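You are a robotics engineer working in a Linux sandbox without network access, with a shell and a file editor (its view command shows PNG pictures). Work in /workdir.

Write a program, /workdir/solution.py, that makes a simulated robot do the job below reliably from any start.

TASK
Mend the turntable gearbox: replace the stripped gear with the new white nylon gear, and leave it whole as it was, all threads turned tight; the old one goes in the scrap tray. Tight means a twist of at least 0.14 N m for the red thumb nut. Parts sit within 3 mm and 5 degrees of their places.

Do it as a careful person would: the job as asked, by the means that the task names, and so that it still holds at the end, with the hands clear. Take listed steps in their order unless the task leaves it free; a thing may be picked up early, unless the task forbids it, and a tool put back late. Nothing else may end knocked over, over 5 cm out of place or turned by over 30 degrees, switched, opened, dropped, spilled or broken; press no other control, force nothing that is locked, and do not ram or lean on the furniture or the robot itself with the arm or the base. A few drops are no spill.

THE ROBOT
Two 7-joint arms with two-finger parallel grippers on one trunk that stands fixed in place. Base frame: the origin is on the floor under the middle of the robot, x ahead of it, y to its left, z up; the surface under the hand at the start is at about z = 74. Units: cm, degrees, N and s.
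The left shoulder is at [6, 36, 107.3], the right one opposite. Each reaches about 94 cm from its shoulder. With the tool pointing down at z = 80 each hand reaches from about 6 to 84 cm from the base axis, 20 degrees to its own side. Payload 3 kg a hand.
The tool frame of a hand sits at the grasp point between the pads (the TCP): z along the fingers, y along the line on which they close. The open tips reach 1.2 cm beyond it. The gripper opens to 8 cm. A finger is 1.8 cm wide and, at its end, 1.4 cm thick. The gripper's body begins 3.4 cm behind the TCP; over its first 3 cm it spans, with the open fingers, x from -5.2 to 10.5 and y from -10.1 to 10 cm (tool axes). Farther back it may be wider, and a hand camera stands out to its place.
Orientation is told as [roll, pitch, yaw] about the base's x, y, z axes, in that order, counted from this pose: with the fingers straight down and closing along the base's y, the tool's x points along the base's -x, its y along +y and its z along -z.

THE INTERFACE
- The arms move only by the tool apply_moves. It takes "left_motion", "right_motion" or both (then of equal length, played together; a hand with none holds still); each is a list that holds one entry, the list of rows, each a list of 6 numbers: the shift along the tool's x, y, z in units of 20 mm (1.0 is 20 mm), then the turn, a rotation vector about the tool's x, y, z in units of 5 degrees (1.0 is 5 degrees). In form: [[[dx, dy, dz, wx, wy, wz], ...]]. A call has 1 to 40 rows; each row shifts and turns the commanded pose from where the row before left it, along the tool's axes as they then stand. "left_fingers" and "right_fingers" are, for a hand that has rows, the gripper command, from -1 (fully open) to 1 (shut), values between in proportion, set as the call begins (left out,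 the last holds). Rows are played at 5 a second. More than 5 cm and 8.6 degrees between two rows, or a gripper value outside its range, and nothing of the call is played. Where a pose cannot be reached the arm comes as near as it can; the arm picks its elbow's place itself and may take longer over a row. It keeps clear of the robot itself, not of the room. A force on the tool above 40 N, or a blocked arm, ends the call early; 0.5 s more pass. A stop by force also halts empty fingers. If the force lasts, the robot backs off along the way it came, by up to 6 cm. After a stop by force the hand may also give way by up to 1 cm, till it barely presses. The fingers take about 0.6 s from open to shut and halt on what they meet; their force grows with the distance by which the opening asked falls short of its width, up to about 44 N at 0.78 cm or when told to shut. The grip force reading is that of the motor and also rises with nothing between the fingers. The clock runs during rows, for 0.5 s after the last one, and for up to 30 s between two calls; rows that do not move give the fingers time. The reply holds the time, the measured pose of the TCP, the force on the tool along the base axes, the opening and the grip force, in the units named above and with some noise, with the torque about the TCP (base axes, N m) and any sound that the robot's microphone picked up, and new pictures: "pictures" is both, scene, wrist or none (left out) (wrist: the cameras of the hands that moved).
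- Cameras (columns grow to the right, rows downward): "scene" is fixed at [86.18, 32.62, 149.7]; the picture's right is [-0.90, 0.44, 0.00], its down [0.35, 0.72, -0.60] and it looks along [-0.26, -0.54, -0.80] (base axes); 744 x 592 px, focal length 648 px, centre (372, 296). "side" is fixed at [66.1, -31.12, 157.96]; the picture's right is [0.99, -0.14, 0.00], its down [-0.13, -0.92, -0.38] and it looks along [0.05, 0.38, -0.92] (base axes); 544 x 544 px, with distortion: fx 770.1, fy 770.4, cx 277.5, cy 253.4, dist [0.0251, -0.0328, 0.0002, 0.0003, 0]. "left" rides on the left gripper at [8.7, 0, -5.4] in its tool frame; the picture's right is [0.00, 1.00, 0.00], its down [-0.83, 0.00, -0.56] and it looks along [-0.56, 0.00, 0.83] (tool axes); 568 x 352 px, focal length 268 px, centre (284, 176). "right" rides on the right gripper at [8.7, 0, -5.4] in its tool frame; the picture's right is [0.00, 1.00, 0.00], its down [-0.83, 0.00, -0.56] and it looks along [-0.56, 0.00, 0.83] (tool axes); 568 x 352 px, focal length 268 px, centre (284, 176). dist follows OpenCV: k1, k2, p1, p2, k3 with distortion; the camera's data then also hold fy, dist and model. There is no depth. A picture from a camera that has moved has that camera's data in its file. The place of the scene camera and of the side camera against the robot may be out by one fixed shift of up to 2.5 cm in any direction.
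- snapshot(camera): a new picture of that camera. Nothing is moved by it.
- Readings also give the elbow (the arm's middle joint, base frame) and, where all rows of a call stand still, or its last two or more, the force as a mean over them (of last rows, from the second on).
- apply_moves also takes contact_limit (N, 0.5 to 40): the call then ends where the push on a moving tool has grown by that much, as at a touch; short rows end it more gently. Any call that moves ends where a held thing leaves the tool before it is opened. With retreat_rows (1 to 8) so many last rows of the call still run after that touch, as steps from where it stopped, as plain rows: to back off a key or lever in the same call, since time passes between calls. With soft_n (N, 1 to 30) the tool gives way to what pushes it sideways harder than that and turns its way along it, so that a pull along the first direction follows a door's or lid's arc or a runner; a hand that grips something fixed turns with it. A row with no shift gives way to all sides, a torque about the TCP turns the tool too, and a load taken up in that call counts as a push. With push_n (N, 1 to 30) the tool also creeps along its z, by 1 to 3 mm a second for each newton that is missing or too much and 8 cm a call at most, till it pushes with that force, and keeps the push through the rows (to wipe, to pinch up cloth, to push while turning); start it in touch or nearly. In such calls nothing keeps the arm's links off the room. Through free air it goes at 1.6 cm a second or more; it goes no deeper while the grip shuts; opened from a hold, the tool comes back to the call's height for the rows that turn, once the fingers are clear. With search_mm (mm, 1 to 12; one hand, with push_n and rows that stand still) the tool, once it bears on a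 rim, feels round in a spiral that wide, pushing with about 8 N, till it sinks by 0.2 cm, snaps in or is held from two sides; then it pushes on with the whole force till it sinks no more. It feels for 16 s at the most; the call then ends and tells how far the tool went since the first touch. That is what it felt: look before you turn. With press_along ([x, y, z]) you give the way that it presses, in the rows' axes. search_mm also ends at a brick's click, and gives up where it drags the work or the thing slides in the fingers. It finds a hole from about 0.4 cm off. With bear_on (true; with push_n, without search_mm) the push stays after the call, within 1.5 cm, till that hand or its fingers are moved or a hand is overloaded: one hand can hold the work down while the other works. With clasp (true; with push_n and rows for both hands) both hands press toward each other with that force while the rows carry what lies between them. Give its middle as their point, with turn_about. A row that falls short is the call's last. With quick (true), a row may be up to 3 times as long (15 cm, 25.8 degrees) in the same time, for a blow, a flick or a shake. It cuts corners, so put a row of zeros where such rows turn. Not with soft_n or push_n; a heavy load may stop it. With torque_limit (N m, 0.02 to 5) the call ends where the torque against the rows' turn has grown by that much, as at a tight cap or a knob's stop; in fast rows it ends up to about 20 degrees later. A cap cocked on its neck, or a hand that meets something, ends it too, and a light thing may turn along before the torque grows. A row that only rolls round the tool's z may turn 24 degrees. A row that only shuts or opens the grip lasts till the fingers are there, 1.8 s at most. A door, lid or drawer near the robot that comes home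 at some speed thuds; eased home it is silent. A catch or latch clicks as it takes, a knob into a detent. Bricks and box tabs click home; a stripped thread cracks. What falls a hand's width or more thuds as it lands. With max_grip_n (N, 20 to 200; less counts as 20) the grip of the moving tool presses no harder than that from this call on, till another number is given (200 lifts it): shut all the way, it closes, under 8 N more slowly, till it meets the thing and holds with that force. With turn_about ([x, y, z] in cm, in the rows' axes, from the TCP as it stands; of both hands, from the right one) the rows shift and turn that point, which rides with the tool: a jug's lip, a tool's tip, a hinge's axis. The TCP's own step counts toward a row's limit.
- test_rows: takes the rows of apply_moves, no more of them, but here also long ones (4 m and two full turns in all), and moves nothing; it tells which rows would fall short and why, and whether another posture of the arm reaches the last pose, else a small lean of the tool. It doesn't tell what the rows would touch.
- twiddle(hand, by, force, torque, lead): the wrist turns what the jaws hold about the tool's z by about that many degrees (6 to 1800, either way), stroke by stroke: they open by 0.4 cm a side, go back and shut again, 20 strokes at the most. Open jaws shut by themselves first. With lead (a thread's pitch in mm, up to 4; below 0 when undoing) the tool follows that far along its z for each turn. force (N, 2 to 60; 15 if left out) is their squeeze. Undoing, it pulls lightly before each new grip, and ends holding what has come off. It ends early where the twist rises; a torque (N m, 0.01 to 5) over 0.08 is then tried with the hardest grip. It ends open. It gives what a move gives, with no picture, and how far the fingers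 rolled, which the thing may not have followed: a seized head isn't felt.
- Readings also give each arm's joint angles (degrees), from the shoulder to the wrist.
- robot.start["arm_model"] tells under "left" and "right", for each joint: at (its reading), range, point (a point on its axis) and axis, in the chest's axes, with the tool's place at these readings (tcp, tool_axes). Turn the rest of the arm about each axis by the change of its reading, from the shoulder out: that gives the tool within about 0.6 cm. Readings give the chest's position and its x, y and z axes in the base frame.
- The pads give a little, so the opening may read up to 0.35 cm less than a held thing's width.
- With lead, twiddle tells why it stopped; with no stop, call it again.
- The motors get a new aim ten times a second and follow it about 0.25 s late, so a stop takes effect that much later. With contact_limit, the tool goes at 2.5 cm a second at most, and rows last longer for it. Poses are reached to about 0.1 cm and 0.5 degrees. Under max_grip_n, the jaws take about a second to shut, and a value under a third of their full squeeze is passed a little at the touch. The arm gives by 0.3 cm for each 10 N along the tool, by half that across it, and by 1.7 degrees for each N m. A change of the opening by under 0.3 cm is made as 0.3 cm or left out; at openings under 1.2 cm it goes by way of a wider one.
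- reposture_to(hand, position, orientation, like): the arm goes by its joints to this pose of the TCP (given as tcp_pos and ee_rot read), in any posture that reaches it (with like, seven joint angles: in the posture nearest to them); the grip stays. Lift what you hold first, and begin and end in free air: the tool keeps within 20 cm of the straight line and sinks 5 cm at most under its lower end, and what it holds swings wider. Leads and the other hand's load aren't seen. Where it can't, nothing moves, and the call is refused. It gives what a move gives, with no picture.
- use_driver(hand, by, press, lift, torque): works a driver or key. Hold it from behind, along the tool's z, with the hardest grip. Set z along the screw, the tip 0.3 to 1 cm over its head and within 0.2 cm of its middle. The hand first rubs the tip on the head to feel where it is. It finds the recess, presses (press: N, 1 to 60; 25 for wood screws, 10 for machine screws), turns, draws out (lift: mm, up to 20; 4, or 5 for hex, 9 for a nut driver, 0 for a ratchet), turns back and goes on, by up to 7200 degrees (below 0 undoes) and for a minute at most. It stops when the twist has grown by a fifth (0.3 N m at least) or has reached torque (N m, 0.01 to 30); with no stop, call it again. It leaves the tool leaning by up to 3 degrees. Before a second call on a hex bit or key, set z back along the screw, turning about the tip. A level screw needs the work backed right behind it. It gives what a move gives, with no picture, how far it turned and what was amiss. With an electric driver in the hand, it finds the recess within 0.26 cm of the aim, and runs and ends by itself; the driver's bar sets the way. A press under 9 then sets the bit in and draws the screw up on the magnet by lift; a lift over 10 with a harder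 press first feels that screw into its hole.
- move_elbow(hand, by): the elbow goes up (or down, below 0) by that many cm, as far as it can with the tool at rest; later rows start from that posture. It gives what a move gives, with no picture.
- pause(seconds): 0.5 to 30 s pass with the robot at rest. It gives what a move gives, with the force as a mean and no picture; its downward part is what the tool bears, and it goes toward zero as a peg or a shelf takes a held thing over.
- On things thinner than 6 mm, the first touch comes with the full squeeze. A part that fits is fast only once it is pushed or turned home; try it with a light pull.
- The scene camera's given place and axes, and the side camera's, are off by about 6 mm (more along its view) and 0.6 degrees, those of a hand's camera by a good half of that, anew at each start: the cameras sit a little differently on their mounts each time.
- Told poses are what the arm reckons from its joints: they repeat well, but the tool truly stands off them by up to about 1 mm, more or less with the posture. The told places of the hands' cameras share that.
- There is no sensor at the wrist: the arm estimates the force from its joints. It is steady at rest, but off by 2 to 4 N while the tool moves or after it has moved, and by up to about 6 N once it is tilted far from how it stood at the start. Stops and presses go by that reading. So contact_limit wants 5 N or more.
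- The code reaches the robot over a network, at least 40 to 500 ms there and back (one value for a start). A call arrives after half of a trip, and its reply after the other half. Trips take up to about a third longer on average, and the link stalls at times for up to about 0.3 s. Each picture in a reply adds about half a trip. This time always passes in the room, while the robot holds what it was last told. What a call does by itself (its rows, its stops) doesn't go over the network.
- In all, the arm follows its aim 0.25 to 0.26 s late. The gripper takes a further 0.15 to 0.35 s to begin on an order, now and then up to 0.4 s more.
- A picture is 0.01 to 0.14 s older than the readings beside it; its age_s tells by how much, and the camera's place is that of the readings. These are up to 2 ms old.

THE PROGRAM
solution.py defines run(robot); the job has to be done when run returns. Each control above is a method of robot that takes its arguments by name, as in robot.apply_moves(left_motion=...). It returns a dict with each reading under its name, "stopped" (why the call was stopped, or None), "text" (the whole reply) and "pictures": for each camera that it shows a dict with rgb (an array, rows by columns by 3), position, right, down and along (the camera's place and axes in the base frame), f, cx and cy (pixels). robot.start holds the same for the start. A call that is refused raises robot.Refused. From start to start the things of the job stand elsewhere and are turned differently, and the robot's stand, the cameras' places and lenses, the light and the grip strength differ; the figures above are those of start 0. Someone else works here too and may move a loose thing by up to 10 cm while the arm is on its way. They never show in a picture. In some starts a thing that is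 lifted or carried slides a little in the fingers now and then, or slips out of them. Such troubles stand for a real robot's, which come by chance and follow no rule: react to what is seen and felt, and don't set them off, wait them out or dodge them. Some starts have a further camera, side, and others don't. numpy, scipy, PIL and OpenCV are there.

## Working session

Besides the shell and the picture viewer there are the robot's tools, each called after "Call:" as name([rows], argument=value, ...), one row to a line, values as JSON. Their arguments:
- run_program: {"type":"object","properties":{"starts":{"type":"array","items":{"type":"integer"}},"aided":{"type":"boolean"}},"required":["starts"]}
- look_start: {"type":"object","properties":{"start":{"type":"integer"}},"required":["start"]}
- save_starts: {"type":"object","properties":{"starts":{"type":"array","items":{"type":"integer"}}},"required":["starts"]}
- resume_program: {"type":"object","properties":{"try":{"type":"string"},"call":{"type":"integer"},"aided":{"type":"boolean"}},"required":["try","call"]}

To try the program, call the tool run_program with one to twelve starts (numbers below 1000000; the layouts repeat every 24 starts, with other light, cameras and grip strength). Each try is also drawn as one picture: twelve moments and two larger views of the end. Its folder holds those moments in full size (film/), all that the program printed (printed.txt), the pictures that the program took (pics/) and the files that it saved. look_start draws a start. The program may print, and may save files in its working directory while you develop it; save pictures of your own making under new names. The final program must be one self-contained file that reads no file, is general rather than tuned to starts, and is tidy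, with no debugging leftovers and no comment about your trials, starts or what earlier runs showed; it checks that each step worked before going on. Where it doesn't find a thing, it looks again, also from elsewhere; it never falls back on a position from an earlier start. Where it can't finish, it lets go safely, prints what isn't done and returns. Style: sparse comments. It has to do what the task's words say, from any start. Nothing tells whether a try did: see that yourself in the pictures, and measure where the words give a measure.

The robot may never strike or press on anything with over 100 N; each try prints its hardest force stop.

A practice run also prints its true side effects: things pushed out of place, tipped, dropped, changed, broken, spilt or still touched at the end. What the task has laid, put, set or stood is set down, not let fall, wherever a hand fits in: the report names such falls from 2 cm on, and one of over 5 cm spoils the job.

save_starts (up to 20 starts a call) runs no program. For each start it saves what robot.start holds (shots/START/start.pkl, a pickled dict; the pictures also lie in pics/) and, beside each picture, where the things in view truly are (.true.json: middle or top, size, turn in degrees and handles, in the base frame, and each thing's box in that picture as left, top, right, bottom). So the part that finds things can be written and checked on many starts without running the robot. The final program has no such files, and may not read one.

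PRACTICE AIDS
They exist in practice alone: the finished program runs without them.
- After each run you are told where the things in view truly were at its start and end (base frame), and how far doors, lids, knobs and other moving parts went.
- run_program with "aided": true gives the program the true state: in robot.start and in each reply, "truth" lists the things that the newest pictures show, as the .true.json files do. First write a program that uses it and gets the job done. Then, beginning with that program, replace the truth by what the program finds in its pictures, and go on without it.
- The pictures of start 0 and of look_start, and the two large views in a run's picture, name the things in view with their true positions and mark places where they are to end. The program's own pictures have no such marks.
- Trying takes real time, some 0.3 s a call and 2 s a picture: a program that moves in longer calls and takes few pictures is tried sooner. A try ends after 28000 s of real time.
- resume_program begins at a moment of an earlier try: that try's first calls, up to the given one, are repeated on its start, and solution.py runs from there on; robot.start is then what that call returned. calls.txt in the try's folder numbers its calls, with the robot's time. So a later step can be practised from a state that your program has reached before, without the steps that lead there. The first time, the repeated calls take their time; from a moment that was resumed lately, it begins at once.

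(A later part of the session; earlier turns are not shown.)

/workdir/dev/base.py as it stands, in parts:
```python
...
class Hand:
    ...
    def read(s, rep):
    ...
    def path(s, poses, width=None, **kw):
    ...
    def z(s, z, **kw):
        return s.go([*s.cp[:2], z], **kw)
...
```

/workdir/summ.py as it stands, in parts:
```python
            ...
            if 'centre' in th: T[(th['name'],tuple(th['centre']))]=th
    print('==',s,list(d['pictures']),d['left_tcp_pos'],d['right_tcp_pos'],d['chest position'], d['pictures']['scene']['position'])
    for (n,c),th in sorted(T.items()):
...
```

View /workdir/v/m.png

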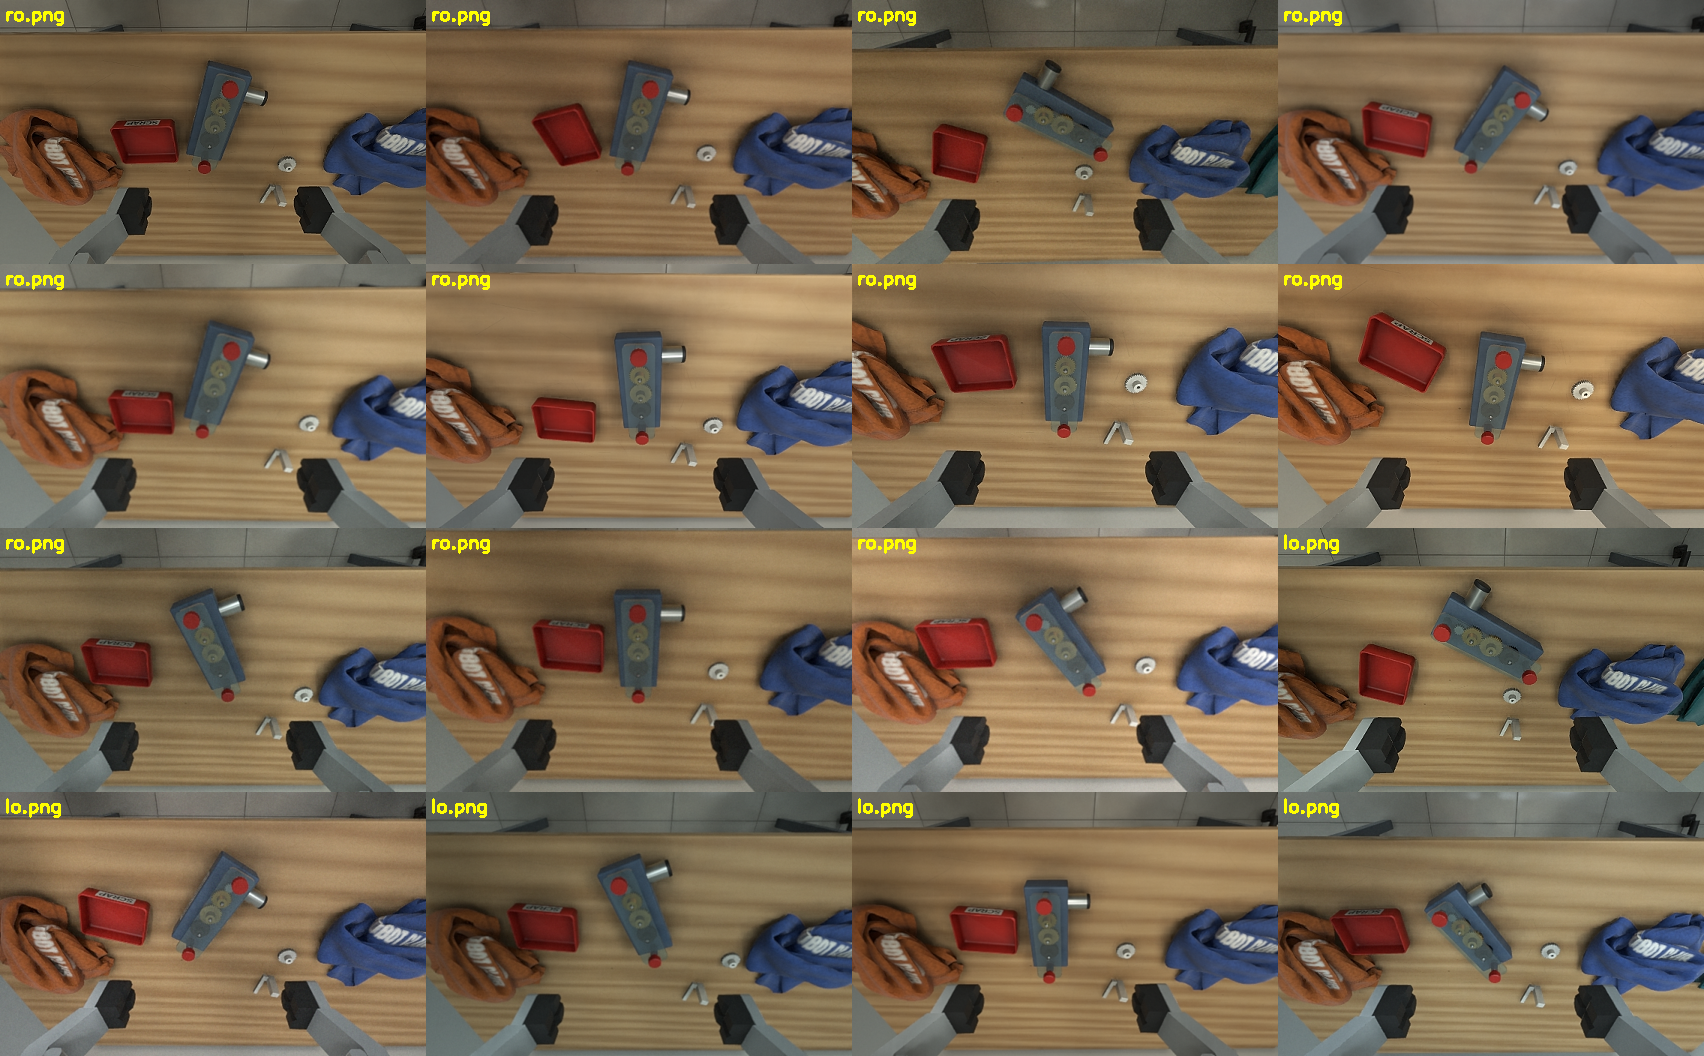

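```bash
mkdir -p /workdir/src && cd /workdir && cat > dev/t1.py <<'E'
import pickle,numpy as np,cv2,sys
ims=[]
for f in sys.argv[1:]:
    pic=pickle.load(open('runs/'+f+'.pkl','rb'))[0]
    im=cv2.GaussianBlur(pic['rgb'].astype(np.float32),(0,0),0.8)+6
    a=np.log(im[...,0]/im[...,1]); b=np.log(im[...,2]/im[...,1])
    m=(b-a<-0.25)&(a<0.4)
    a-=np.median(a[m]); b-=np.median(b[m])
    o=np.zeros(im.shape,np.uint8)
    d=b-a
    o[(abs(a)<.1)&(abs(b)<.15)]=(60,120,160)
    o[(a>.3)&(b>.05)]=(0,0,255)
    o[(d>.28)&(d<.62)&(a<0)]=(200,200,200)
    o[(d>=.62)&(d<1.2)]=(255,150,0)
    o[(d>=1.2)]=(255,0,0)
    ims+= [pic['rgb'][:,:,::-1],o]
ims=[cv2.resize(i,None,fx=.75,fy=.75,interpolation=cv2.INTER_AREA) for i in ims]
cv2.imwrite('v/m.png',np.vstack([np.hstack(ims[i:i+4]) for i in range(0,len(ims),4)]))
E
python dev/t1.py 011_start3/ro 011_start11/lo 011_start2/lv3 011_start5/rv0 011_start8/rv4 011_start4/c01 007_start1/d3 007_start1/g0
```

```text
(no output)
```

View /workdir/v/m.png

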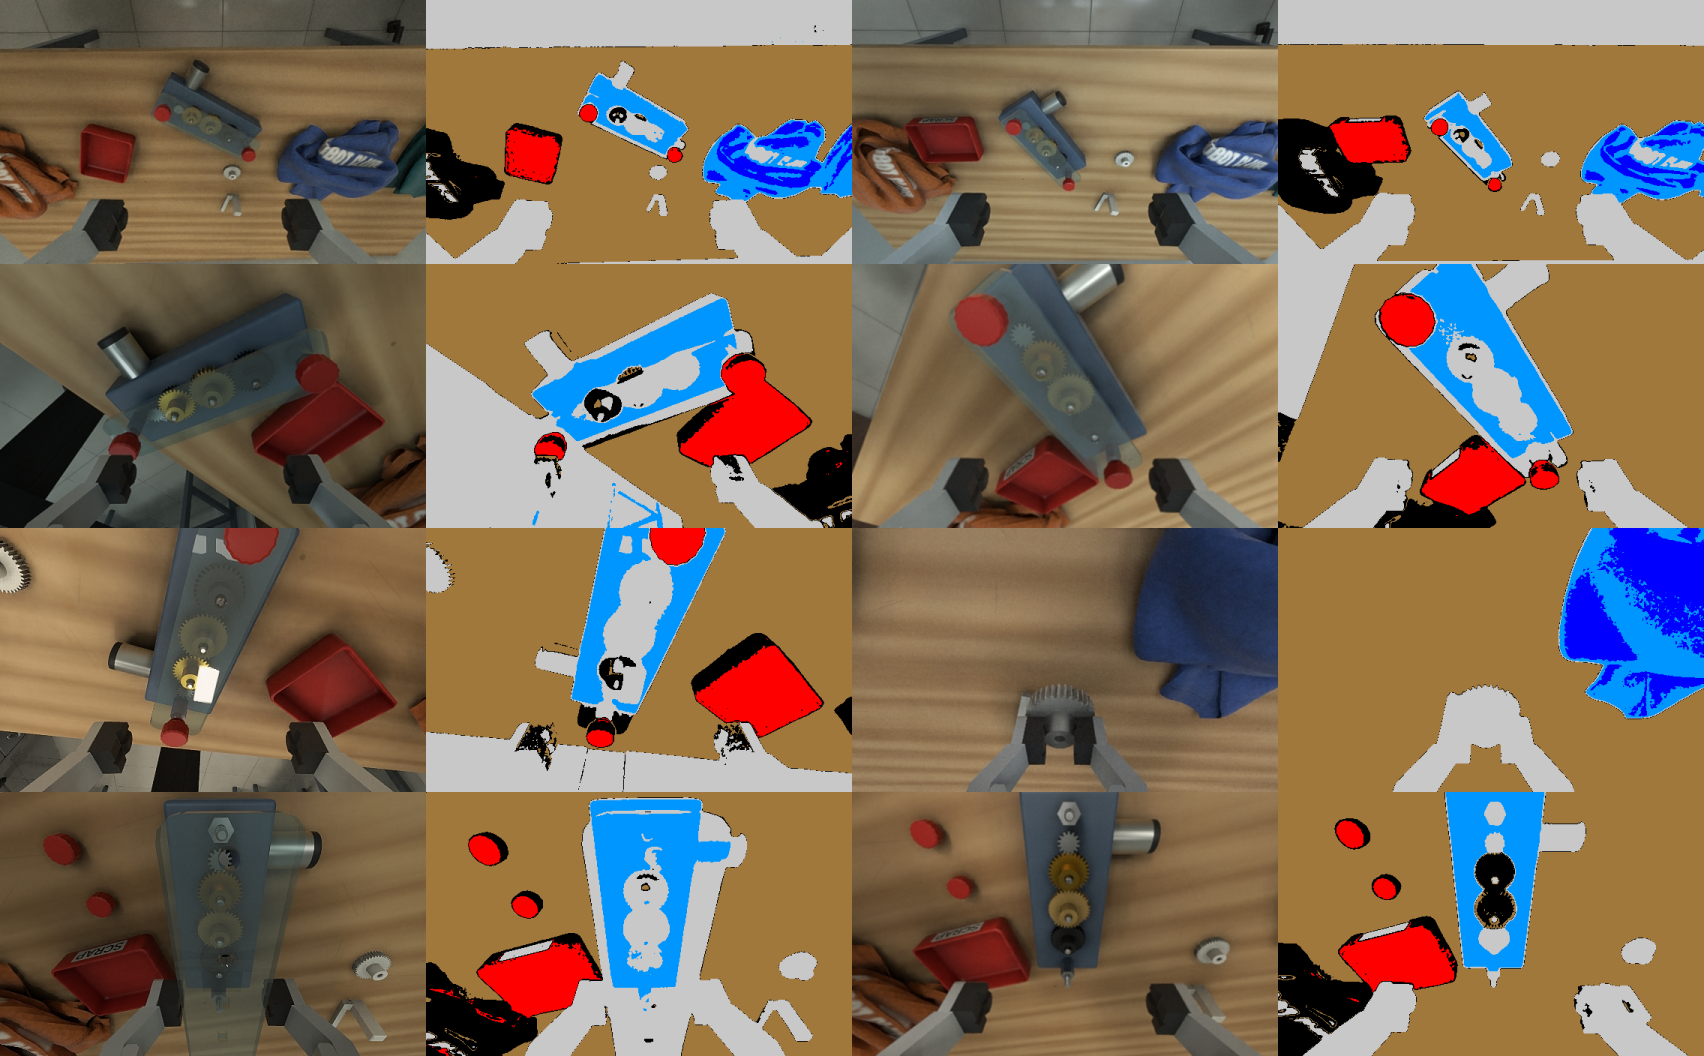

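```bash
cd /workdir && cat > src/a_see.py <<'E'
"""Replace the stripped gear of the turntable gearbox. Units: cm, degrees, N."""
import itertools
from collections import namedtuple

import cv2
import numpy as np
from scipy.spatial.transform import Rotation

TABLE = 74.0

# Places along the gearbox from its middle, and heights above the table.
STUDS, AXLE = (-7.2, 7.2), 0.3
DECK, COVER_Z, NUT_Z = 3.4, 5.5, 6.1
TEETH = 33


# ---------------------------------------------------------------- geometry

def wrap(angle, middle=0.0, period=360.0):
    return (angle - middle + period / 2) % period - period / 2 + middle


def heading(v):
    return float(np.degrees(np.arctan2(v[1], v[0])))


def turned(yaw, pitch=0.0, roll=0.0):
    return Rotation.from_euler('xyz', [roll, pitch, yaw], degrees=True).as_matrix()


def pose_at(xy, z=TABLE, yaw=0.0):
    """A pose is x, y, z, yaw, pitch, roll."""
    return np.array([xy[0], xy[1], z, yaw, 0.0, 0.0])


def placed(points, pose):
    return np.asarray(points, float) @ turned(*pose[3:]).T + pose[:3]


def along(pose, x, y=0.0):
    return placed([x, y, 0.0], pose)[:2]


def gap(a, b):
    return float(np.hypot(a[0] - b[0], a[1] - b[1]))


def cylinder(radius, *heights, x=0.0):
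    t = np.linspace(0, 2 * np.pi, 48, endpoint=False)
    return np.array([[x + radius * np.cos(a), radius * np.sin(a), z] for z in heights for a in t])


def rounded_box(length, width, height, radius):
    rays = np.array([v for v in itertools.product((0, 1, 2), repeat=3) if any(v)], float)
    corner = np.array([length, width, height]) / 2 - radius + radius * rays / np.linalg.norm(rays, axis=1)[:, None]
    return np.vstack([corner * s for s in itertools.product((-1, 1), repeat=3)]) + [0, 0, height / 2]


def plate(length, width, height, radius):
    return np.vstack([cylinder(radius, 0, height) + [sx * (length / 2 - radius), sy * (width / 2 - radius), 0]
                      for sx in (-1, 1) for sy in (-1, 1)])


# ---------------------------------------------------------------- seeing

# A convex solid, the picture channel in which it stands out, and its colour class.
Shape = namedtuple('Shape', 'points channel colour')

BODY = Shape(rounded_box(17.0, 6.8, DECK, 0.3), 'cool', 'bluish')
NUT = Shape(cylinder(1.08, 0.6, 1.6), 'warm', 'red')
SEATED_NUTS = [NUT._replace(points=NUT.points + [x, 0, NUT_Z]) for x in STUDS]
TRAY = Shape(plate(11.0, 8.5, 2.8, 0.8), 'warm', 'red')
NEW_GEAR = Shape(np.vstack([cylinder(1.66, 0, 0.8), cylinder(0.7, 2.0)]), 'cool', 'grey')
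BORE = Shape(cylinder(0.25, 2.0), 'dark', None)


class Eye:
    """What is learnt about a hand's camera: the table's colour in it, and how it sits on its mount."""

    def __init__(self):
        self.tint = None
        self.mount = np.zeros(6)


class View:
    """A picture, balanced so that the table is neutral."""

    def __init__(self, picture, eye):
        self.eye = eye
        self.origin = np.array(picture['position'], float)
        self.axes = np.array([picture['right'], picture['down'], picture['along']], float).T
        self.focal = picture['f']
        self.centre = np.array([picture['cx'], picture['cy']]) - 0.5
        rgb = cv2.GaussianBlur(picture['rgb'].astype(np.float32), (0, 0), 0.7) + 6
        self.size = np.array(rgb.shape[1::-1])
        chroma = np.log(rgb[..., ::2] / rgb[..., 1:2])
        if eye.tint is None:
            counts, *bins = np.histogram2d(*chroma.reshape(-1, 2).T, bins=20, range=[[-1, 1]] * 2)
            warm = bins[0][:-1, None] - bins[1][None, :-1] > 0.25
            peak = np.unravel_index(np.argmax(counts * (1 + 9 * warm)), counts.shape)
            eye.tint = np.array([b[i] + 0.05 for b, i in zip(bins, peak)])
        like = (np.abs(chroma - eye.tint) < [0.1, 0.15]).all(axis=2)
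        if like.mean() > 0.15:
            eye.tint = np.median(chroma[like], axis=0)
        a, b = np.moveaxis(chroma - eye.tint, 2, 0)
        green = rgb[..., 1]
        self.channels = {'warm': green * (np.exp(a) - 1), 'cool': green * (np.exp(b) - np.exp(a)), 'dark': -green}
        self.masks = {
            'wood': (np.abs(a) < 0.1) & (np.abs(b) < 0.15),
            'red': (a > 0.3) & (b > -0.13),
            'blue': (b - a > 0.62) & (b - a < 1.15),
            'bluish': (b - a > 0.45) & (a < -0.1),
            'grey': (b - a > 0.25) & (b - a < 0.68) & (a < 0),
        }

    def frame(self, mount=None):
        mount = self.eye.mount if mount is None else mount
        return self.origin + self.axes @ mount[:3], self.axes @ Rotation.from_rotvec(mount[3:], degrees=True).as_matrix()

    def project(self, points, mount=None):
        origin, axes = self.frame(mount)
        q = (points - origin) @ axes
        return self.centre + self.focal * q[..., :2] / np.maximum(q[..., 2:], 0.5)

    def hit(self, pixels, z):
        origin, axes = self.frame()
        rays = np.column_stack([(pixels - self.centre) / self.focal, np.ones(len(pixels))]) @ axes.T
        return origin + rays * ((z - origin[2]) / np.minimum(rays[:, 2], -0.05))[:, None]

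    def shows(self, pixels, margin=2):
        return ((pixels > margin) & (pixels < self.size - 1 - margin)).all(axis=-1)

    def sample(self, image, pixels):
        uv = np.atleast_3d(pixels.astype(np.float32).T).T
        return cv2.remap(image.astype(np.float32), uv[..., 0], uv[..., 1], cv2.INTER_LINEAR).reshape(pixels.shape[:-1])

    def share(self, colour, points):
        return float(self.sample(self.masks[colour], self.project(np.reshape(points, (-1, 3)))).mean())

    def blobs(self, colour, z, length, width):
        """Poses of the patches of a colour that have about this size when laid on the plane z."""
        mask = cv2.morphologyEx(self.masks[colour].astype(np.uint8), cv2.MORPH_OPEN, np.ones((3, 3), np.uint8))
        mask = cv2.morphologyEx(mask, cv2.MORPH_CLOSE, np.ones((5, 5), np.uint8))
        for contour in cv2.findContours(mask, cv2.RETR_EXTERNAL, cv2.CHAIN_APPROX_NONE)[0]:
            flat = self.hit(contour[:, 0].astype(float), z)[:, :2].astype(np.float32)
            middle, (a, b), angle = cv2.minAreaRect(flat)
            if length[0] < max(a, b) < length[1] and width[0] < min(a, b) < width[1]:
                yield pose_at(middle, yaw=angle + 90 * (a < b))

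    def outline(self, shape, pose):
        """Points of a shape along its outline, their pixels and the outward normals there."""
        pixels = self.project(placed(shape.points, pose))
        hull = cv2.convexHull(pixels.astype(np.float32), returnPoints=False)[:, 0]
        hull = np.append(hull, hull[0])
        sides = np.diff(pixels[hull], axis=0)
        lengths = np.linalg.norm(sides, axis=1) + 1e-9
        ends = np.cumsum(lengths)
        marks = (np.arange(n := int(np.clip(ends[-1] / 1.5, 16, 160))) + 0.5) * ends[-1] / n
        k = np.searchsorted(ends, marks)
        t = (1 - (ends[k] - marks) / lengths[k])[:, None]
        points = shape.points[hull[k]] * (1 - t) + shape.points[hull[k + 1]] * t
        normals = sides[k, ::-1] * [1, -1] / lengths[k, None]
        return points, self.project(placed(points, pose)), normals

    def edges(self, shape, pose, reach):
        """The edges near a shape's outline, and the number of places searched."""
        points, pixels, normals = self.outline(shape, pose)
        seen = self.shows(pixels, 4)
        if not seen.any():
            return points[seen], pixels[seen], normals[seen], 0
        points, pixels, normals = points[seen], pixels[seen], normals[seen]
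        steps = np.arange(-reach - 1.5, reach + 1.6, 0.5)
        lines = pixels[:, None] + steps[:, None] * normals[:, None]
        profile = self.sample(self.channels[shape.channel], lines)
        fall = (profile[:, :-4] - profile[:, 4:]) * self.shows(lines[:, 2:-2])
        rank = fall * (1 - 0.4 * (steps[2:-2] / reach) ** 2)
        if shape.colour:
            rank = rank * self.sample(self.masks[shape.colour], lines[:, 2:-2] - 2 * normals[:, None])
        k = np.clip(np.argmax(rank, axis=1), 1, fall.shape[1] - 2)
        rows = np.arange(len(k))
        before, peak, after = fall[rows, k - 1], fall[rows, k], fall[rows, k + 1]
        bend = np.minimum(before - 2 * peak + after, -1e-6)
        offset = steps[k + 2] + 0.5 * np.clip((before - after) / (2 * bend), -1.5, 1.5)
        good = (rank[rows, k] > 5) & (np.abs(offset) < reach)
        return points[good], (pixels + offset[:, None] * normals)[good], normals[good], len(rows)


def fit(views, shapes, pose, slack, reaches=(8, 4, 2, 2), calibrate=False):
    """Move a pose, within its slack, till the shapes' outlines lie on the pictures' edges.

    Returns the pose and the share of the outlines that was matched. With calibrate, the camera's mount is fitted too.
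    """
    eye = views[0].eye
    x = np.concatenate([pose, np.zeros(6)]).astype(float)
    prior, mount = x.copy(), eye.mount.copy()
    slack = np.concatenate([slack, np.repeat([0.4, 0.5], 3) * calibrate])
    free = np.flatnonzero(slack)
    score = 0.0
    for reach in reaches:
        found = [(view, *view.edges(shape, x[:6], reach)) for view in views for shape in shapes]
        searched = sum(f[4] for f in found)
        found = [f for f in found if len(f[1])]
        if sum(len(f[1]) for f in found) < 8:
            return x[:6], 0.0

        def misfit(x):
            return np.concatenate([
                ((view.project(placed(points, x[:6]), mount + x[6:] if calibrate else None) - pixels) * normals).sum(axis=1)
                for view, points, pixels, normals, _ in found])

        error = misfit(x)
        slope = np.column_stack([(misfit(x + 1e-3 * np.eye(12)[i]) - error) / 1e-3 for i in free])
        step = np.zeros(len(free))
        for scale in (reach, reach / 2, reach / 3, reach / 3, reach / 3):
            weight = 1 / (1 + ((error + slope @ step) / scale) ** 2) ** 2
            step = -np.linalg.solve(slope.T @ (weight[:, None] * slope) + np.diag(slack[free] ** -2.0),
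                                    slope.T @ (weight * error) + (x - prior)[free] / slack[free] ** 2)
        x[free] += step
        if calibrate:
            eye.mount = mount + x[6:]
        score = float((np.abs(error + slope @ step) < 1.2).sum() / searched)
    return x[:6], score


FLAT = np.array([2.0, 2.0, 0, 10.0, 0, 0])
ROUND = np.array([2.0, 2.0, 0, 0, 0, 0])
E
cat > dev/t2.py <<'E'
import sys,pickle,time; sys.path.insert(0,'src')
from a_see import *
np.set_printoptions(precision=2,suppress=True,linewidth=200)
def load(f,eye):
    d=pickle.load(open(f,'rb')); v=View(d[0],eye); v.truth=d[3]; v.pic=d[0]; v.tcp=d[1]; return v
def T(v,n): return [x for x in v.truth if x['name']==n and 'centre' in x]
if __name__=='__main__':
  for st in range(12):
    for h in 'rl':
        eye=Eye(); t0=time.time()
        v=load(f'runs/011_start{st}/{h}o.pkl',eye)
        c=T(v,'gearbox cover')[0]; tc=np.array([*c['centre'][:2],c['yaw']])
        r=[fit([v],[BODY],p,FLAT,(12,6,3,2)) for p in v.blobs('blue',76,(14,25),(5,14))]
        p,s=max(r,key=lambda x:x[1]); p[3]=wrap(p[3],tc[2],180)
        out='%d %s case n=%d %s %.2f 2nd %.2f'%(st,h,len(r),p[[0,1,3]]-tc,s,sorted([0]+[x[1] for x in r])[-2])
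        vs=[load(f'runs/011_start{st}/{h}v{k}.pkl',eye) for k in range(5)]
        p,s=fit(vs,[BODY]+SEATED_NUTS,p,FLAT,(20,12,6,3,2,2),True)
        out+=' cal %s %.2f mount %s'%(p[[0,1,3]]-tc,s,eye.mount)
        e=np.array([fit([w],[BODY],p,FLAT,(4,2,2))[0]-p for w in vs])[:,[0,1,3]]
        e2=np.array([fit([w],SEATED_NUTS,p,FLAT,(4,2,2))[0]-p for w in vs])[:,[0,1,3]]
        print(out,'body',np.abs(e).max(0),'nuts',np.abs(e2).max(0),'%.1fs'%(time.time()-t0))
E
python dev/t2.py
```

```text
0 r case n=2 [ 1.14 -0.21  0.2 ] 0.92 2nd 0.18 cal [ 0.13 -0.16  0.18] 0.66 mount [-0.03 -0.42 -0.05  0.77  0.3   0.09] body [0.06 0.03 0.49] nuts [0.11 0.29 2.32] 0.2s
0 l case n=1 [ 1.5  -0.15 -0.44] 0.69 2nd 0.00 cal [ 0.01 -0.24 -0.15] 0.74 mount [-0.18  0.24 -0.05  0.41  0.23  0.22] body [0.14 0.06 0.62] nuts [0.03 0.12 0.88] 0.2s
1 r case n=1 [0.48 0.38 1.72] 0.55 2nd 0.00 cal [ 0.07 -0.04  0.1 ] 0.75 mount [-0.59  0.21 -0.93  0.42  0.25  0.28] body [0.15 0.08 0.25] nuts [0.03 0.04 0.13] 0.2s
1 l case n=1 [-0.01  0.54  0.15] 0.64 2nd 0.00 cal [ 0.    0.03 -0.12] 0.72 mount [-0.15  0.26 -0.06  0.28 -0.43 -0.22] body [0.04 0.04 0.18] nuts [0.03 0.02 0.46] 0.2s
2 r case n=1 [ 0.4  -0.17  0.69] 0.88 2nd 0.00 cal [0.05 0.11 0.54] 0.71 mount [ 0.19 -0.01 -0.21  0.42  0.29  0.14] body [0.1  0.09 0.4 ] nuts [0.02 0.02 0.11] 0.2s
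2 l case n=1 [0.22 0.01 0.3 ] 0.53 2nd 0.00 cal [-0.06  0.08  0.26] 0.75 mount [ 0.15  0.17 -0.65  0.3   0.07  0.07] body [0.03 0.07 0.24] nuts [0.03 0.04 0.24] 0.2s
3 r case n=1 [ 0.91 -0.74  4.5 ] 0.40 2nd 0.00 cal [-0.1  -0.05  0.43] 0.68 mount [ 0.43 -0.21 -0.01  0.32  0.02 -0.12] body [0.08 0.06 0.72] nuts [0.05 0.04 0.22] 0.2s
3 l case n=1 [ 0.03 -0.79  0.4 ] 0.53 2nd 0.00 cal [-0.06  0.12  0.14] 0.72 mount [ 0.12  0.49  0.62 -0.08  0.24  0.12] body [0.07 0.08 0.86] nuts [0.02 0.02 0.15] 0.2s
4 r case n=1 [0.55 0.04 0.71] 0.49 2nd 0.00 cal [-0.16  0.    0.58] 0.68 mount [ 0.19  0.39 -0.38  0.28  0.02 -0.02] body [0.06 0.05 0.4 ] nuts [0.02 0.02 0.33] 0.2s
4 l case n=1 [0.32 0.28 0.3 ] 0.44 2nd 0.00 cal [-0.09  0.    0.29] 0.71 mount [ 0.22  0.25 -0.7   0.19 -0.   -0.12] body [0.05 0.11 0.4 ] nuts [0.02 0.02 0.22] 0.2s
5 r case n=1 [-0.25  0.51  1.01] 0.92 2nd 0.00 cal [-0.09  0.04  0.66] 0.70 mount [-0.15  0.15  0.45  0.26 -0.23 -0.05] body [0.05 0.09 0.33] nuts [0.04 0.03 0.21] 0.2s
5 l case n=1 [ 0.8  -0.42  0.47] 0.80 2nd 0.00 cal [ 0.02 -0.07  0.42] 0.73 mount [0.06 0.24 0.02 0.49 0.11 0.05] body [0.04 0.04 0.15] nuts [0.05 0.02 0.28] 0.2s
6 r case n=1 [ 0.95 -0.33 -0.96] 0.80 2nd 0.00 cal [ 0.09  0.03 -0.79] 0.71 mount [0.2  0.19 0.36 0.43 0.35 0.07] body [0.07 0.05 0.3 ] nuts [0.03 0.03 0.31] 0.2s
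6 l case n=1 [ 0.99 -0.26 -0.91] 0.50 2nd 0.00 cal [ 0.04  0.03 -0.86] 0.77 mount [ 0.17  0.2  -0.59  0.24  0.35  0.2 ] body [0.04 0.08 0.23] nuts [0.03 0.03 0.38] 0.2s
7 r case n=2 [ 0.15  0.07 -0.09] 0.82 2nd 0.16 cal [-0.02  0.11 -0.34] 0.71 mount [-0.02  0.54  0.5   0.25  0.02  0.01] body [0.06 0.07 0.34] nuts [0.02 0.01 0.25] 0.2s
7 l case n=1 [ 0.32 -0.01 -0.17] 0.91 2nd 0.00 cal [ 0.12  0.05 -0.2 ] 0.75 mount [-0.11  0.07  0.05  0.38  0.24  0.16] body [0.13 0.03 0.35] nuts [0.03 0.05 0.2 ] 0.2s
8 r case n=2 [ 0.02 -0.21 -0.79] 0.89 2nd 0.19 cal [-0.13  0.05 -0.67] 0.68 mount [ 0.16 -0.04  0.13  0.14  0.23  0.1 ] body [0.08 0.12 0.55] nuts [0.08 0.04 0.28] 0.2s
8 l case n=2 [ 0.55 -0.23 -0.48] 0.80 2nd 0.17 cal [ 0.06  0.08 -0.38] 0.69 mount [ 0.15  0.5   0.35  0.37 -0.08 -0.07] body [0.08 0.03 0.25] nuts [0.07 0.02 0.44] 0.2s
9 r case n=1 [ 1.05 -0.   -0.92] 0.57 2nd 0.00 cal [-0.02 -0.1   0.07] 0.72 mount [ 0.01 -0.06 -0.48  0.24  0.26  0.21] body [0.05 0.08 0.24] nuts [0.03 0.02 0.31] 0.2s
9 l case n=1 [ 1.3   0.26 -0.71] 0.67 2nd 0.00 cal [-0.01  0.06 -0.05] 0.70 mount [-0.02 -0.38 -0.37  0.19  0.09  0.13] body [0.15 0.05 0.4 ] nuts [0.02 0.07 0.19] 0.2s
10 r case n=2 [ 0.12 -0.18  0.28] 0.86 2nd 0.19 cal [ 0.07 -0.02  0.3 ] 0.63 mount [ 0.29  0.13 -0.02  0.09 -0.04 -0.15] body [0.07 0.06 0.33] nuts [0.07 0.09 0.59] 0.2s
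10 l case n=1 [ 1.56 -0.47  0.21] 0.75 2nd 0.00 cal [ 0.1  -0.02  0.51] 0.66 mount [ 0.44  0.11 -0.45  0.66 -0.13 -0.17] body [0.05 0.09 0.89] nuts [0.08 0.18 1.3 ] 0.2s
11 r case n=2 [ 0.17  0.11 -0.65] 0.71 2nd 0.34 cal [ 0.11  0.15 -0.09] 0.70 mount [ 0.11  0.2  -0.48  0.18  0.13 -0.  ] body [0.1  0.11 0.13] nuts [0.06 0.07 0.43] 0.2s
11 l case n=2 [ 6.36 40.09 -1.44] 0.38 2nd 0.33 cal [ 7.35 38.74 12.24] 0.60 mount [ 0.07 -0.02  0.06  0.07  0.01 -0.04] body [0.06 0.06 0.14] nuts [0. 0. 0.] 0.1s
```

```bash
cd /workdir && cat > dev/ov.py <<'E'
import cv2,numpy as np
def overlay(v,items,sc=2,gamma=0.7,reach=3,box=None):
    im=(255*(v.pic['rgb'][:,:,::-1]/255.)**gamma).astype(np.uint8)
    im=cv2.resize(im,None,fx=sc,fy=sc,interpolation=cv2.INTER_CUBIC)
    P=lambda p:tuple(np.round(((p+.5)*sc-.5)*16).astype(int).tolist())
    for sh,pose in items:
        _,px,n=v.outline(sh,pose)
        for p in px:
            if np.abs(p).max()<2000: cv2.circle(im,P(p),16,(0,255,0),-1,cv2.LINE_AA,4)
        if reach:
            _,q,n,_=v.edges(sh,pose,reach)
            for p in q: cv2.circle(im,P(p),16,(255,0,255),-1,cv2.LINE_AA,4)
    if box is not None:
        x,y,w,h=[int(a*sc) for a in box]
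        im=cv2.copyMakeBorder(im,h,h,w,w,cv2.BORDER_CONSTANT)[max(0,y+h-h//2):y+h+h//2,max(0,x+w-w//2):x+w+w//2]
    return im
def grid(ims,cols,f='v/m.png'):
    h=max(i.shape[0] for i in ims); w=max(i.shape[1] for i in ims)
    ims=[np.pad(i,((0,h-i.shape[0]),(0,w-i.shape[1]),(0,0))) for i in ims]
    while len(ims)%cols: ims.append(np.zeros_like(ims[0]))
    cv2.imwrite(f,np.vstack([np.hstack(ims[i:i+cols]) for i in range(0,len(ims),cols)]))
E
cat > dev/t3.py <<'E'
import sys; sys.path.insert(0,'dev')
from t2 import *
from ov import *
eye=Eye(); st=6
v=load(f'runs/011_start{st}/ro.pkl',eye); c=T(v,'gearbox cover')[0]; p=pose_at(c['centre'],yaw=c['yaw'])
vs=[load(f'runs/011_start{st}/rv{k}.pkl',eye) for k in range(5)]
p,s=fit(vs,SEATED_NUTS,p,FLAT,(20,12,6,3,2,2),True)
print(p,s,eye.mount)
grid([overlay(w,[(sh,p) for sh in [BODY]+SEATED_NUTS],reach=5,sc=2,box=(284,176,420,352)) for w in vs[:4]],2)
E
python dev/t3.py
```

```text
[69.49  8.03 74.    2.16  0.    0.  ] 0.7328094302554028 [0.21 0.16 0.35 0.28 0.28 0.07]
```

View /workdir/v/m.png

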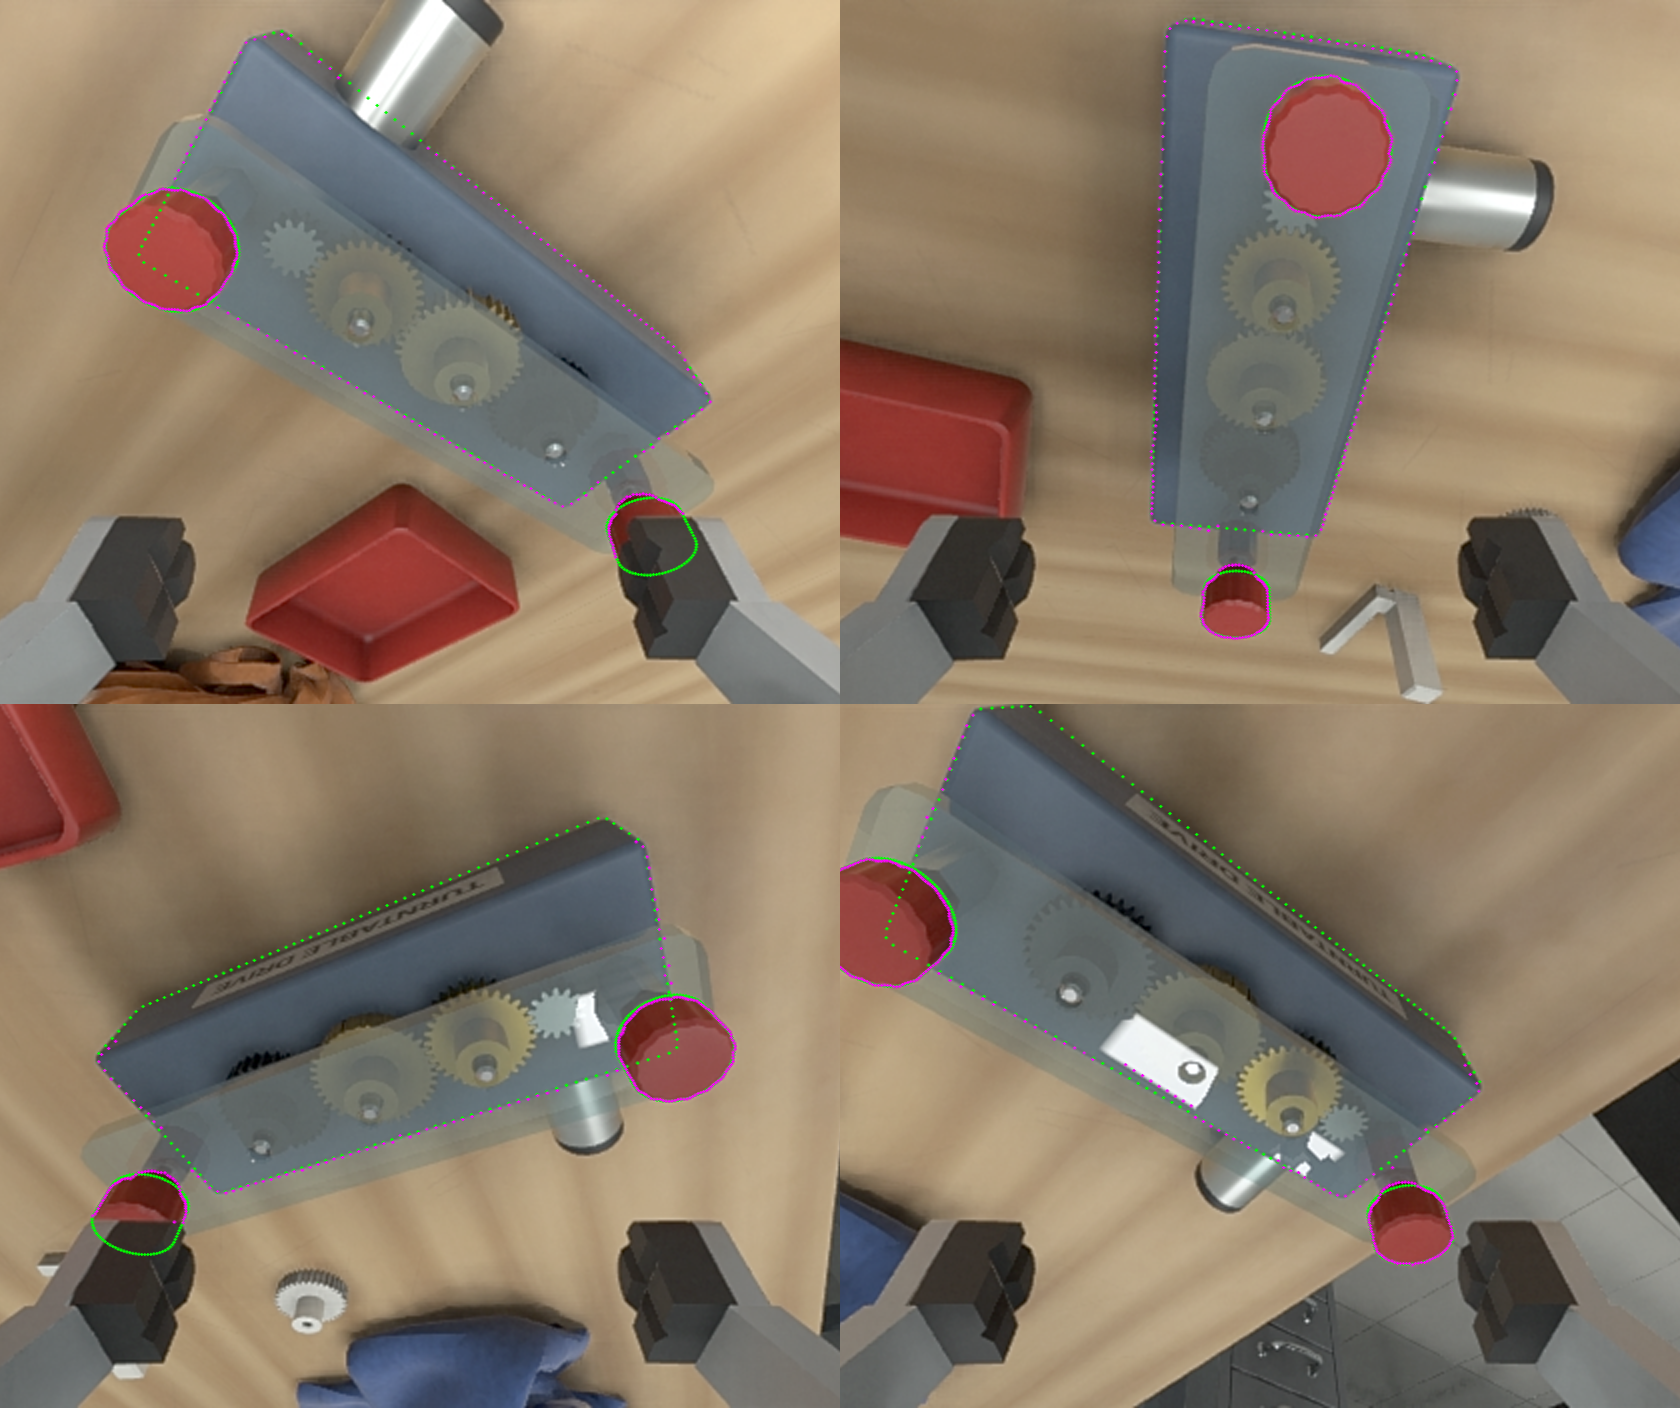

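```bash
cd /workdir && python - <<'E'
import re
s=open('src/a_see.py').read()
s=s.replace('''            'bluish': (b - a > 0.45) & (a < -0.1),''','''            'cool': (b - a > 0.17) & (a < 0.02),''')
s=s.replace("'cool', 'bluish')","'cool', 'cool')")
old=s[s.index("    def edges(self"):s.index("        if not seen.any():")]
new='''    def edges(self, shape, pose, reach, others=()):
        """The edges near a shape's outline where no other shape joins it, and the number of places searched."""
        points, pixels, normals = self.outline(shape, pose)
        seen = self.shows(pixels, 4)
        for other in others:
            _, rim, out = self.outline(other, pose)
            seen &= (pixels @ out.T - (rim * out).sum(axis=1)).max(axis=1) > 2
'''
s=s.replace(old,new)
s=s.replace("found = [(view, *view.edges(shape, x[:6], reach)) for view in views for shape in shapes]",
"""found = [(view, *view.edges(shape, x[:6], reach, [s for s in shapes if s is not shape]))
                 for view in views for shape in shapes]""")
open('src/a_see.py','w').write(s)
E
cat > dev/t4.py <<'E'
import sys; sys.path.insert(0,'dev')
from t2 import *
import a_see
data=[]
for st in range(12):
    for h in 'rl':
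        eye=Eye(); v=load(f'runs/011_start{st}/{h}o.pkl',eye); c=T(v,'gearbox cover')[0]; p=pose_at(c['centre'],yaw=c['yaw'])
        vs=[load(f'runs/011_start{st}/{h}v{k}.pkl',eye) for k in range(5)]
        data.append([eye,vs,p])
def shapes(d):
    L,W,H,r,z0,nr,n0,n1,sp=d
    return [Shape(rounded_box(L,W,H-z0,r)+[0,0,z0],'cool','cool')], [Shape(cylinder(nr,n0,n1,x=x)+[0,0,NUT_Z],'warm','red') for x in (-sp,sp)], [Shape(cylinder(.6,0,n0,x=x)+[0,0,NUT_Z],'warm','red') for x in (-sp,sp)]
d=np.array([17,6.8,3.4,.3,0,1.08,.6,1.6,7.2])
for it in range(5):
    b,n,c=shapes(d); S=b+n+c
    A=np.zeros((9,9)); g=np.zeros(9); sc=[]; M=[]
    for D in data:
        eye,vs,p=D; eye.mount[:]=0
        p,s=fit(vs,S,p,FLAT,(20,12,6,3,2,2),True); D[2]=p; sc.append(s); M.append(eye.mount.copy())
        # per-view pose freedom; support-function residuals
        obs=[(v,i,*v.edges(S[i],p,2,[x for x in S if x is not S[i]])[1:3]) for v in vs for i in range(3)]
        def res(x):
            b,n,c=shapes(x[:9]); S2=b+n; out=[]
            for v,i,q,nn in obs:
                k=vs.index(v); pp=p.copy(); pp[[0,1,3]]+=x[15:18]; pp[:3]+=x[18+3*k:21+3*k]
                if len(q): out.append((nn@v.project(placed(S2[i].points,pp),x[9:15]).T).max(1)-(nn*q).sum(1))
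            return np.concatenate(out)
        x=np.concatenate([d,eye.mount,np.zeros(18)]); r=res(x)
        J=np.column_stack([(res(x+1e-3*np.eye(len(x))[i])-r)/1e-3 for i in range(len(x))])
        w=1/(1+(r/.8)**2)**2
        pr=np.concatenate([np.zeros(9),np.repeat([.3,.35],3)**-2.,np.ones(3)*1e-2,np.ones(15)*.04**-2])*4
        Hh=J.T@(w[:,None]*J)+np.diag(pr); gg=J.T@(w*r); gg[9:15]+=pr[9:15]*x[9:15]
        K=np.linalg.solve(Hh[9:,9:],np.column_stack([Hh[9:,:9],gg[9:]]))
        A+=Hh[:9,:9]-Hh[:9,9:]@K[:,:9]; g+=gg[:9]-Hh[:9,9:]@K[:,9]
    A[7,7]+=1e7; A[8,8]+=1e7
    d=d-1.3*np.linalg.solve(A,g); print(np.round(d,3).tolist(),np.mean(sc),np.mean(M,0),np.std(M,0))
E
python dev/t4.py
```

```text
[16.974, 6.784, 3.505, 0.359, 0.167, 1.068, 0.696, 1.6, 7.2] 0.7516702833344219 [ 0.07  0.16 -0.12  0.39  0.08  0.04] [0.21 0.24 0.41 0.21 0.19 0.14]
[16.975, 6.783, 3.55, 0.395, 0.235, 1.065, 0.708, 1.6, 7.2] 0.8111493021824644 [ 0.06  0.12 -0.09  0.17  0.09  0.06] [0.22 0.24 0.41 0.18 0.21 0.16]
[16.979, 6.785, 3.571, 0.417, 0.255, 1.065, 0.711, 1.6, 7.2] 0.8198618574010824 [ 0.06  0.11 -0.09  0.1   0.09  0.07] [0.22 0.24 0.41 0.19 0.21 0.16]
[16.982, 6.788, 3.583, 0.431, 0.264, 1.064, 0.711, 1.6, 7.2] 0.8243446781388606 [ 0.06  0.11 -0.09  0.08  0.09  0.07] [0.22 0.24 0.41 0.19 0.21 0.16]
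[16.983, 6.79, 3.59, 0.439, 0.268, 1.064, 0.712, 1.6, 7.2] 0.8248473703341682 [ 0.06  0.1  -0.09  0.07  0.09  0.07] [0.22 0.24 0.41 0.19 0.21 0.16]
```

```bash
cd /workdir && sed -i 's/A\[7,7\]+=1e7; A\[8,8\]+=1e7/A[2,2]+=1e7; A[0,0]+=1e7/; s/^d=np.array.*/d=np.array([17,6.8,3.4,.43,0.08,1.065,.52,1.42,7.2])/' dev/t4.py && python dev/t4.py; python - <<'E'
import pickle
d=pickle.load(open('/workdir/runs/011_start6/rv1.pkl','rb'))
for x in d[3]: print({k:v for k,v in x.items() if k!='box'})
print(d[0]['position'],d[1],d[0]['along'])
E
```

```text
[17.0, 6.798, 3.4, 0.421, 0.095, 1.065, 0.536, 1.429, 7.204] 0.8095684863110919 [0.06 0.   0.05 0.07 0.1  0.07] [0.22 0.24 0.41 0.2  0.21 0.16]
[17.0, 6.797, 3.4, 0.415, 0.105, 1.065, 0.543, 1.434, 7.205] 0.8080277053548715 [0.06 0.01 0.04 0.06 0.1  0.07] [0.22 0.24 0.41 0.2  0.21 0.16]
[17.0, 6.797, 3.4, 0.413, 0.109, 1.065, 0.546, 1.437, 7.206] 0.8077854398740477 [0.06 0.01 0.03 0.06 0.1  0.07] [0.22 0.24 0.41 0.2  0.21 0.16]
[17.0, 6.796, 3.4, 0.411, 0.11, 1.065, 0.548, 1.439, 7.206] 0.8090276145073579 [0.06 0.01 0.03 0.05 0.1  0.07] [0.21 0.24 0.41 0.2  0.21 0.16]
[17.0, 6.796, 3.4, 0.41, 0.112, 1.065, 0.549, 1.44, 7.207] 0.8079769238699326 [0.06 0.01 0.03 0.05 0.1  0.07] [0.21 0.24 0.41 0.2  0.21 0.16]
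{'name': 'gearbox case', 'centre': [69.3, 9.8, 77.4], 'size': [17.0, 10.4, 6.8], 'yaw': 3.0, 'tilt': 0, 'foot_top_z': [74.0, 80.8]}
{'name': 'brass gear', 'centre': [66.4, 7.9, 78.4], 'size': [2.9, 2.9, 2.0], 'yaw': 3.0, 'tilt': 0, 'foot_top_z': [77.4, 79.4]}
{'name': 'white nylon gear', 'centre': [79.7, 22.9, 75.0], 'size': [3.5, 3.5, 2.0], 'yaw': -24.0, 'tilt': 0, 'foot_top_z': [74.0, 76.0]}
{'name': 'black gear', 'centre': [73.1, 8.2, 78.4], 'size': [3.1, 3.1, 2.0], 'yaw': 3.0, 'tilt': 0, 'foot_top_z': [77.4, 79.4]}
{'name': 'gearbox cover', 'centre': [69.4, 8.0, 79.8], 'size': [17.0, 4.4, 0.6], 'yaw': 3.0, 'tilt': 0, 'foot_top_z': [79.5, 80.1]}
{'name': 'red thumb nut', 'centre': [62.2, 7.7, 80.9], 'size': [2.2, 2.2, 1.6], 'yaw': 3.0, 'tilt': 0, 'foot_top_z': [80.1, 81.7]}
{'name': 'red thumb nut', 'centre': [76.6, 8.3, 80.9], 'size': [2.2, 2.2, 1.6], 'yaw': 3.0, 'tilt': 0, 'foot_top_z': [80.1, 81.7]}
{'name': 'stripped gear', 'centre': [69.7, 8.0, 78.4], 'size': [3.5, 3.5, 2.0], 'yaw': 3.0, 'tilt': 0, 'foot_top_z': [77.4, 79.4]}
{'name': 'scrap tray', 'top': [77.7, -6.1, 74.4], 'size': [10.0, 7.6], 'yaw': 83.0}
{'name': 'scrap tray', 'centre': [77.7, -6.1, 75.4], 'size': [11.0, 8.5, 2.8], 'yaw': 83.0, 'tilt': 0, 'foot_top_z': [74.0, 76.8]}
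{'name': 'rack jaw', 'centre': [88.5, 17.5, 76.5], 'size': [6.2, 2.8, 5.0], 'yaw': 165.0, 'tilt': 0, 'foot_top_z': [74.0, 79.0]}
{'name': 'blue t-shirt', 'centre': [74.5, 38.4, 76.6], 'corners': [[69.8, 49.3, 74.7], [65.4, 43.4, 75.0], [71.9, 26.8, 76.0], [88.6, 37.0, 74.6]], 'top_z': 82.2, 'own_corners': [[65.7, 43.1, 74.2], [77.3, 31.3, 74.2], [79.2, 33.5, 75.6], [72.3, 45.8, 74.1]], 'lies_open': 0.2, 'neck': [85.2, 32.0, 74.8]}
{'name': 'orange t-shirt', 'centre': [76.5, -26.5, 76.6], 'corners': [[78.1, -16.3, 75.0], [64.8, -28.0, 76.0], [80.0, -40.2, 74.6], [85.1, -18.4, 74.7]], 'top_z': 82.2, 'own_corners': [[77.9, -16.6, 74.2], [70.8, -31.6, 74.2], [73.5, -32.6, 75.6], [82.7, -21.9, 74.1]], 'lies_open': 0.2, 'neck': [74.1, -38.8, 74.8]}
[59.93  5.94 91.3 ] [68.48  7.36 85.91] [ 0.5545  0.094  -0.8269]
```

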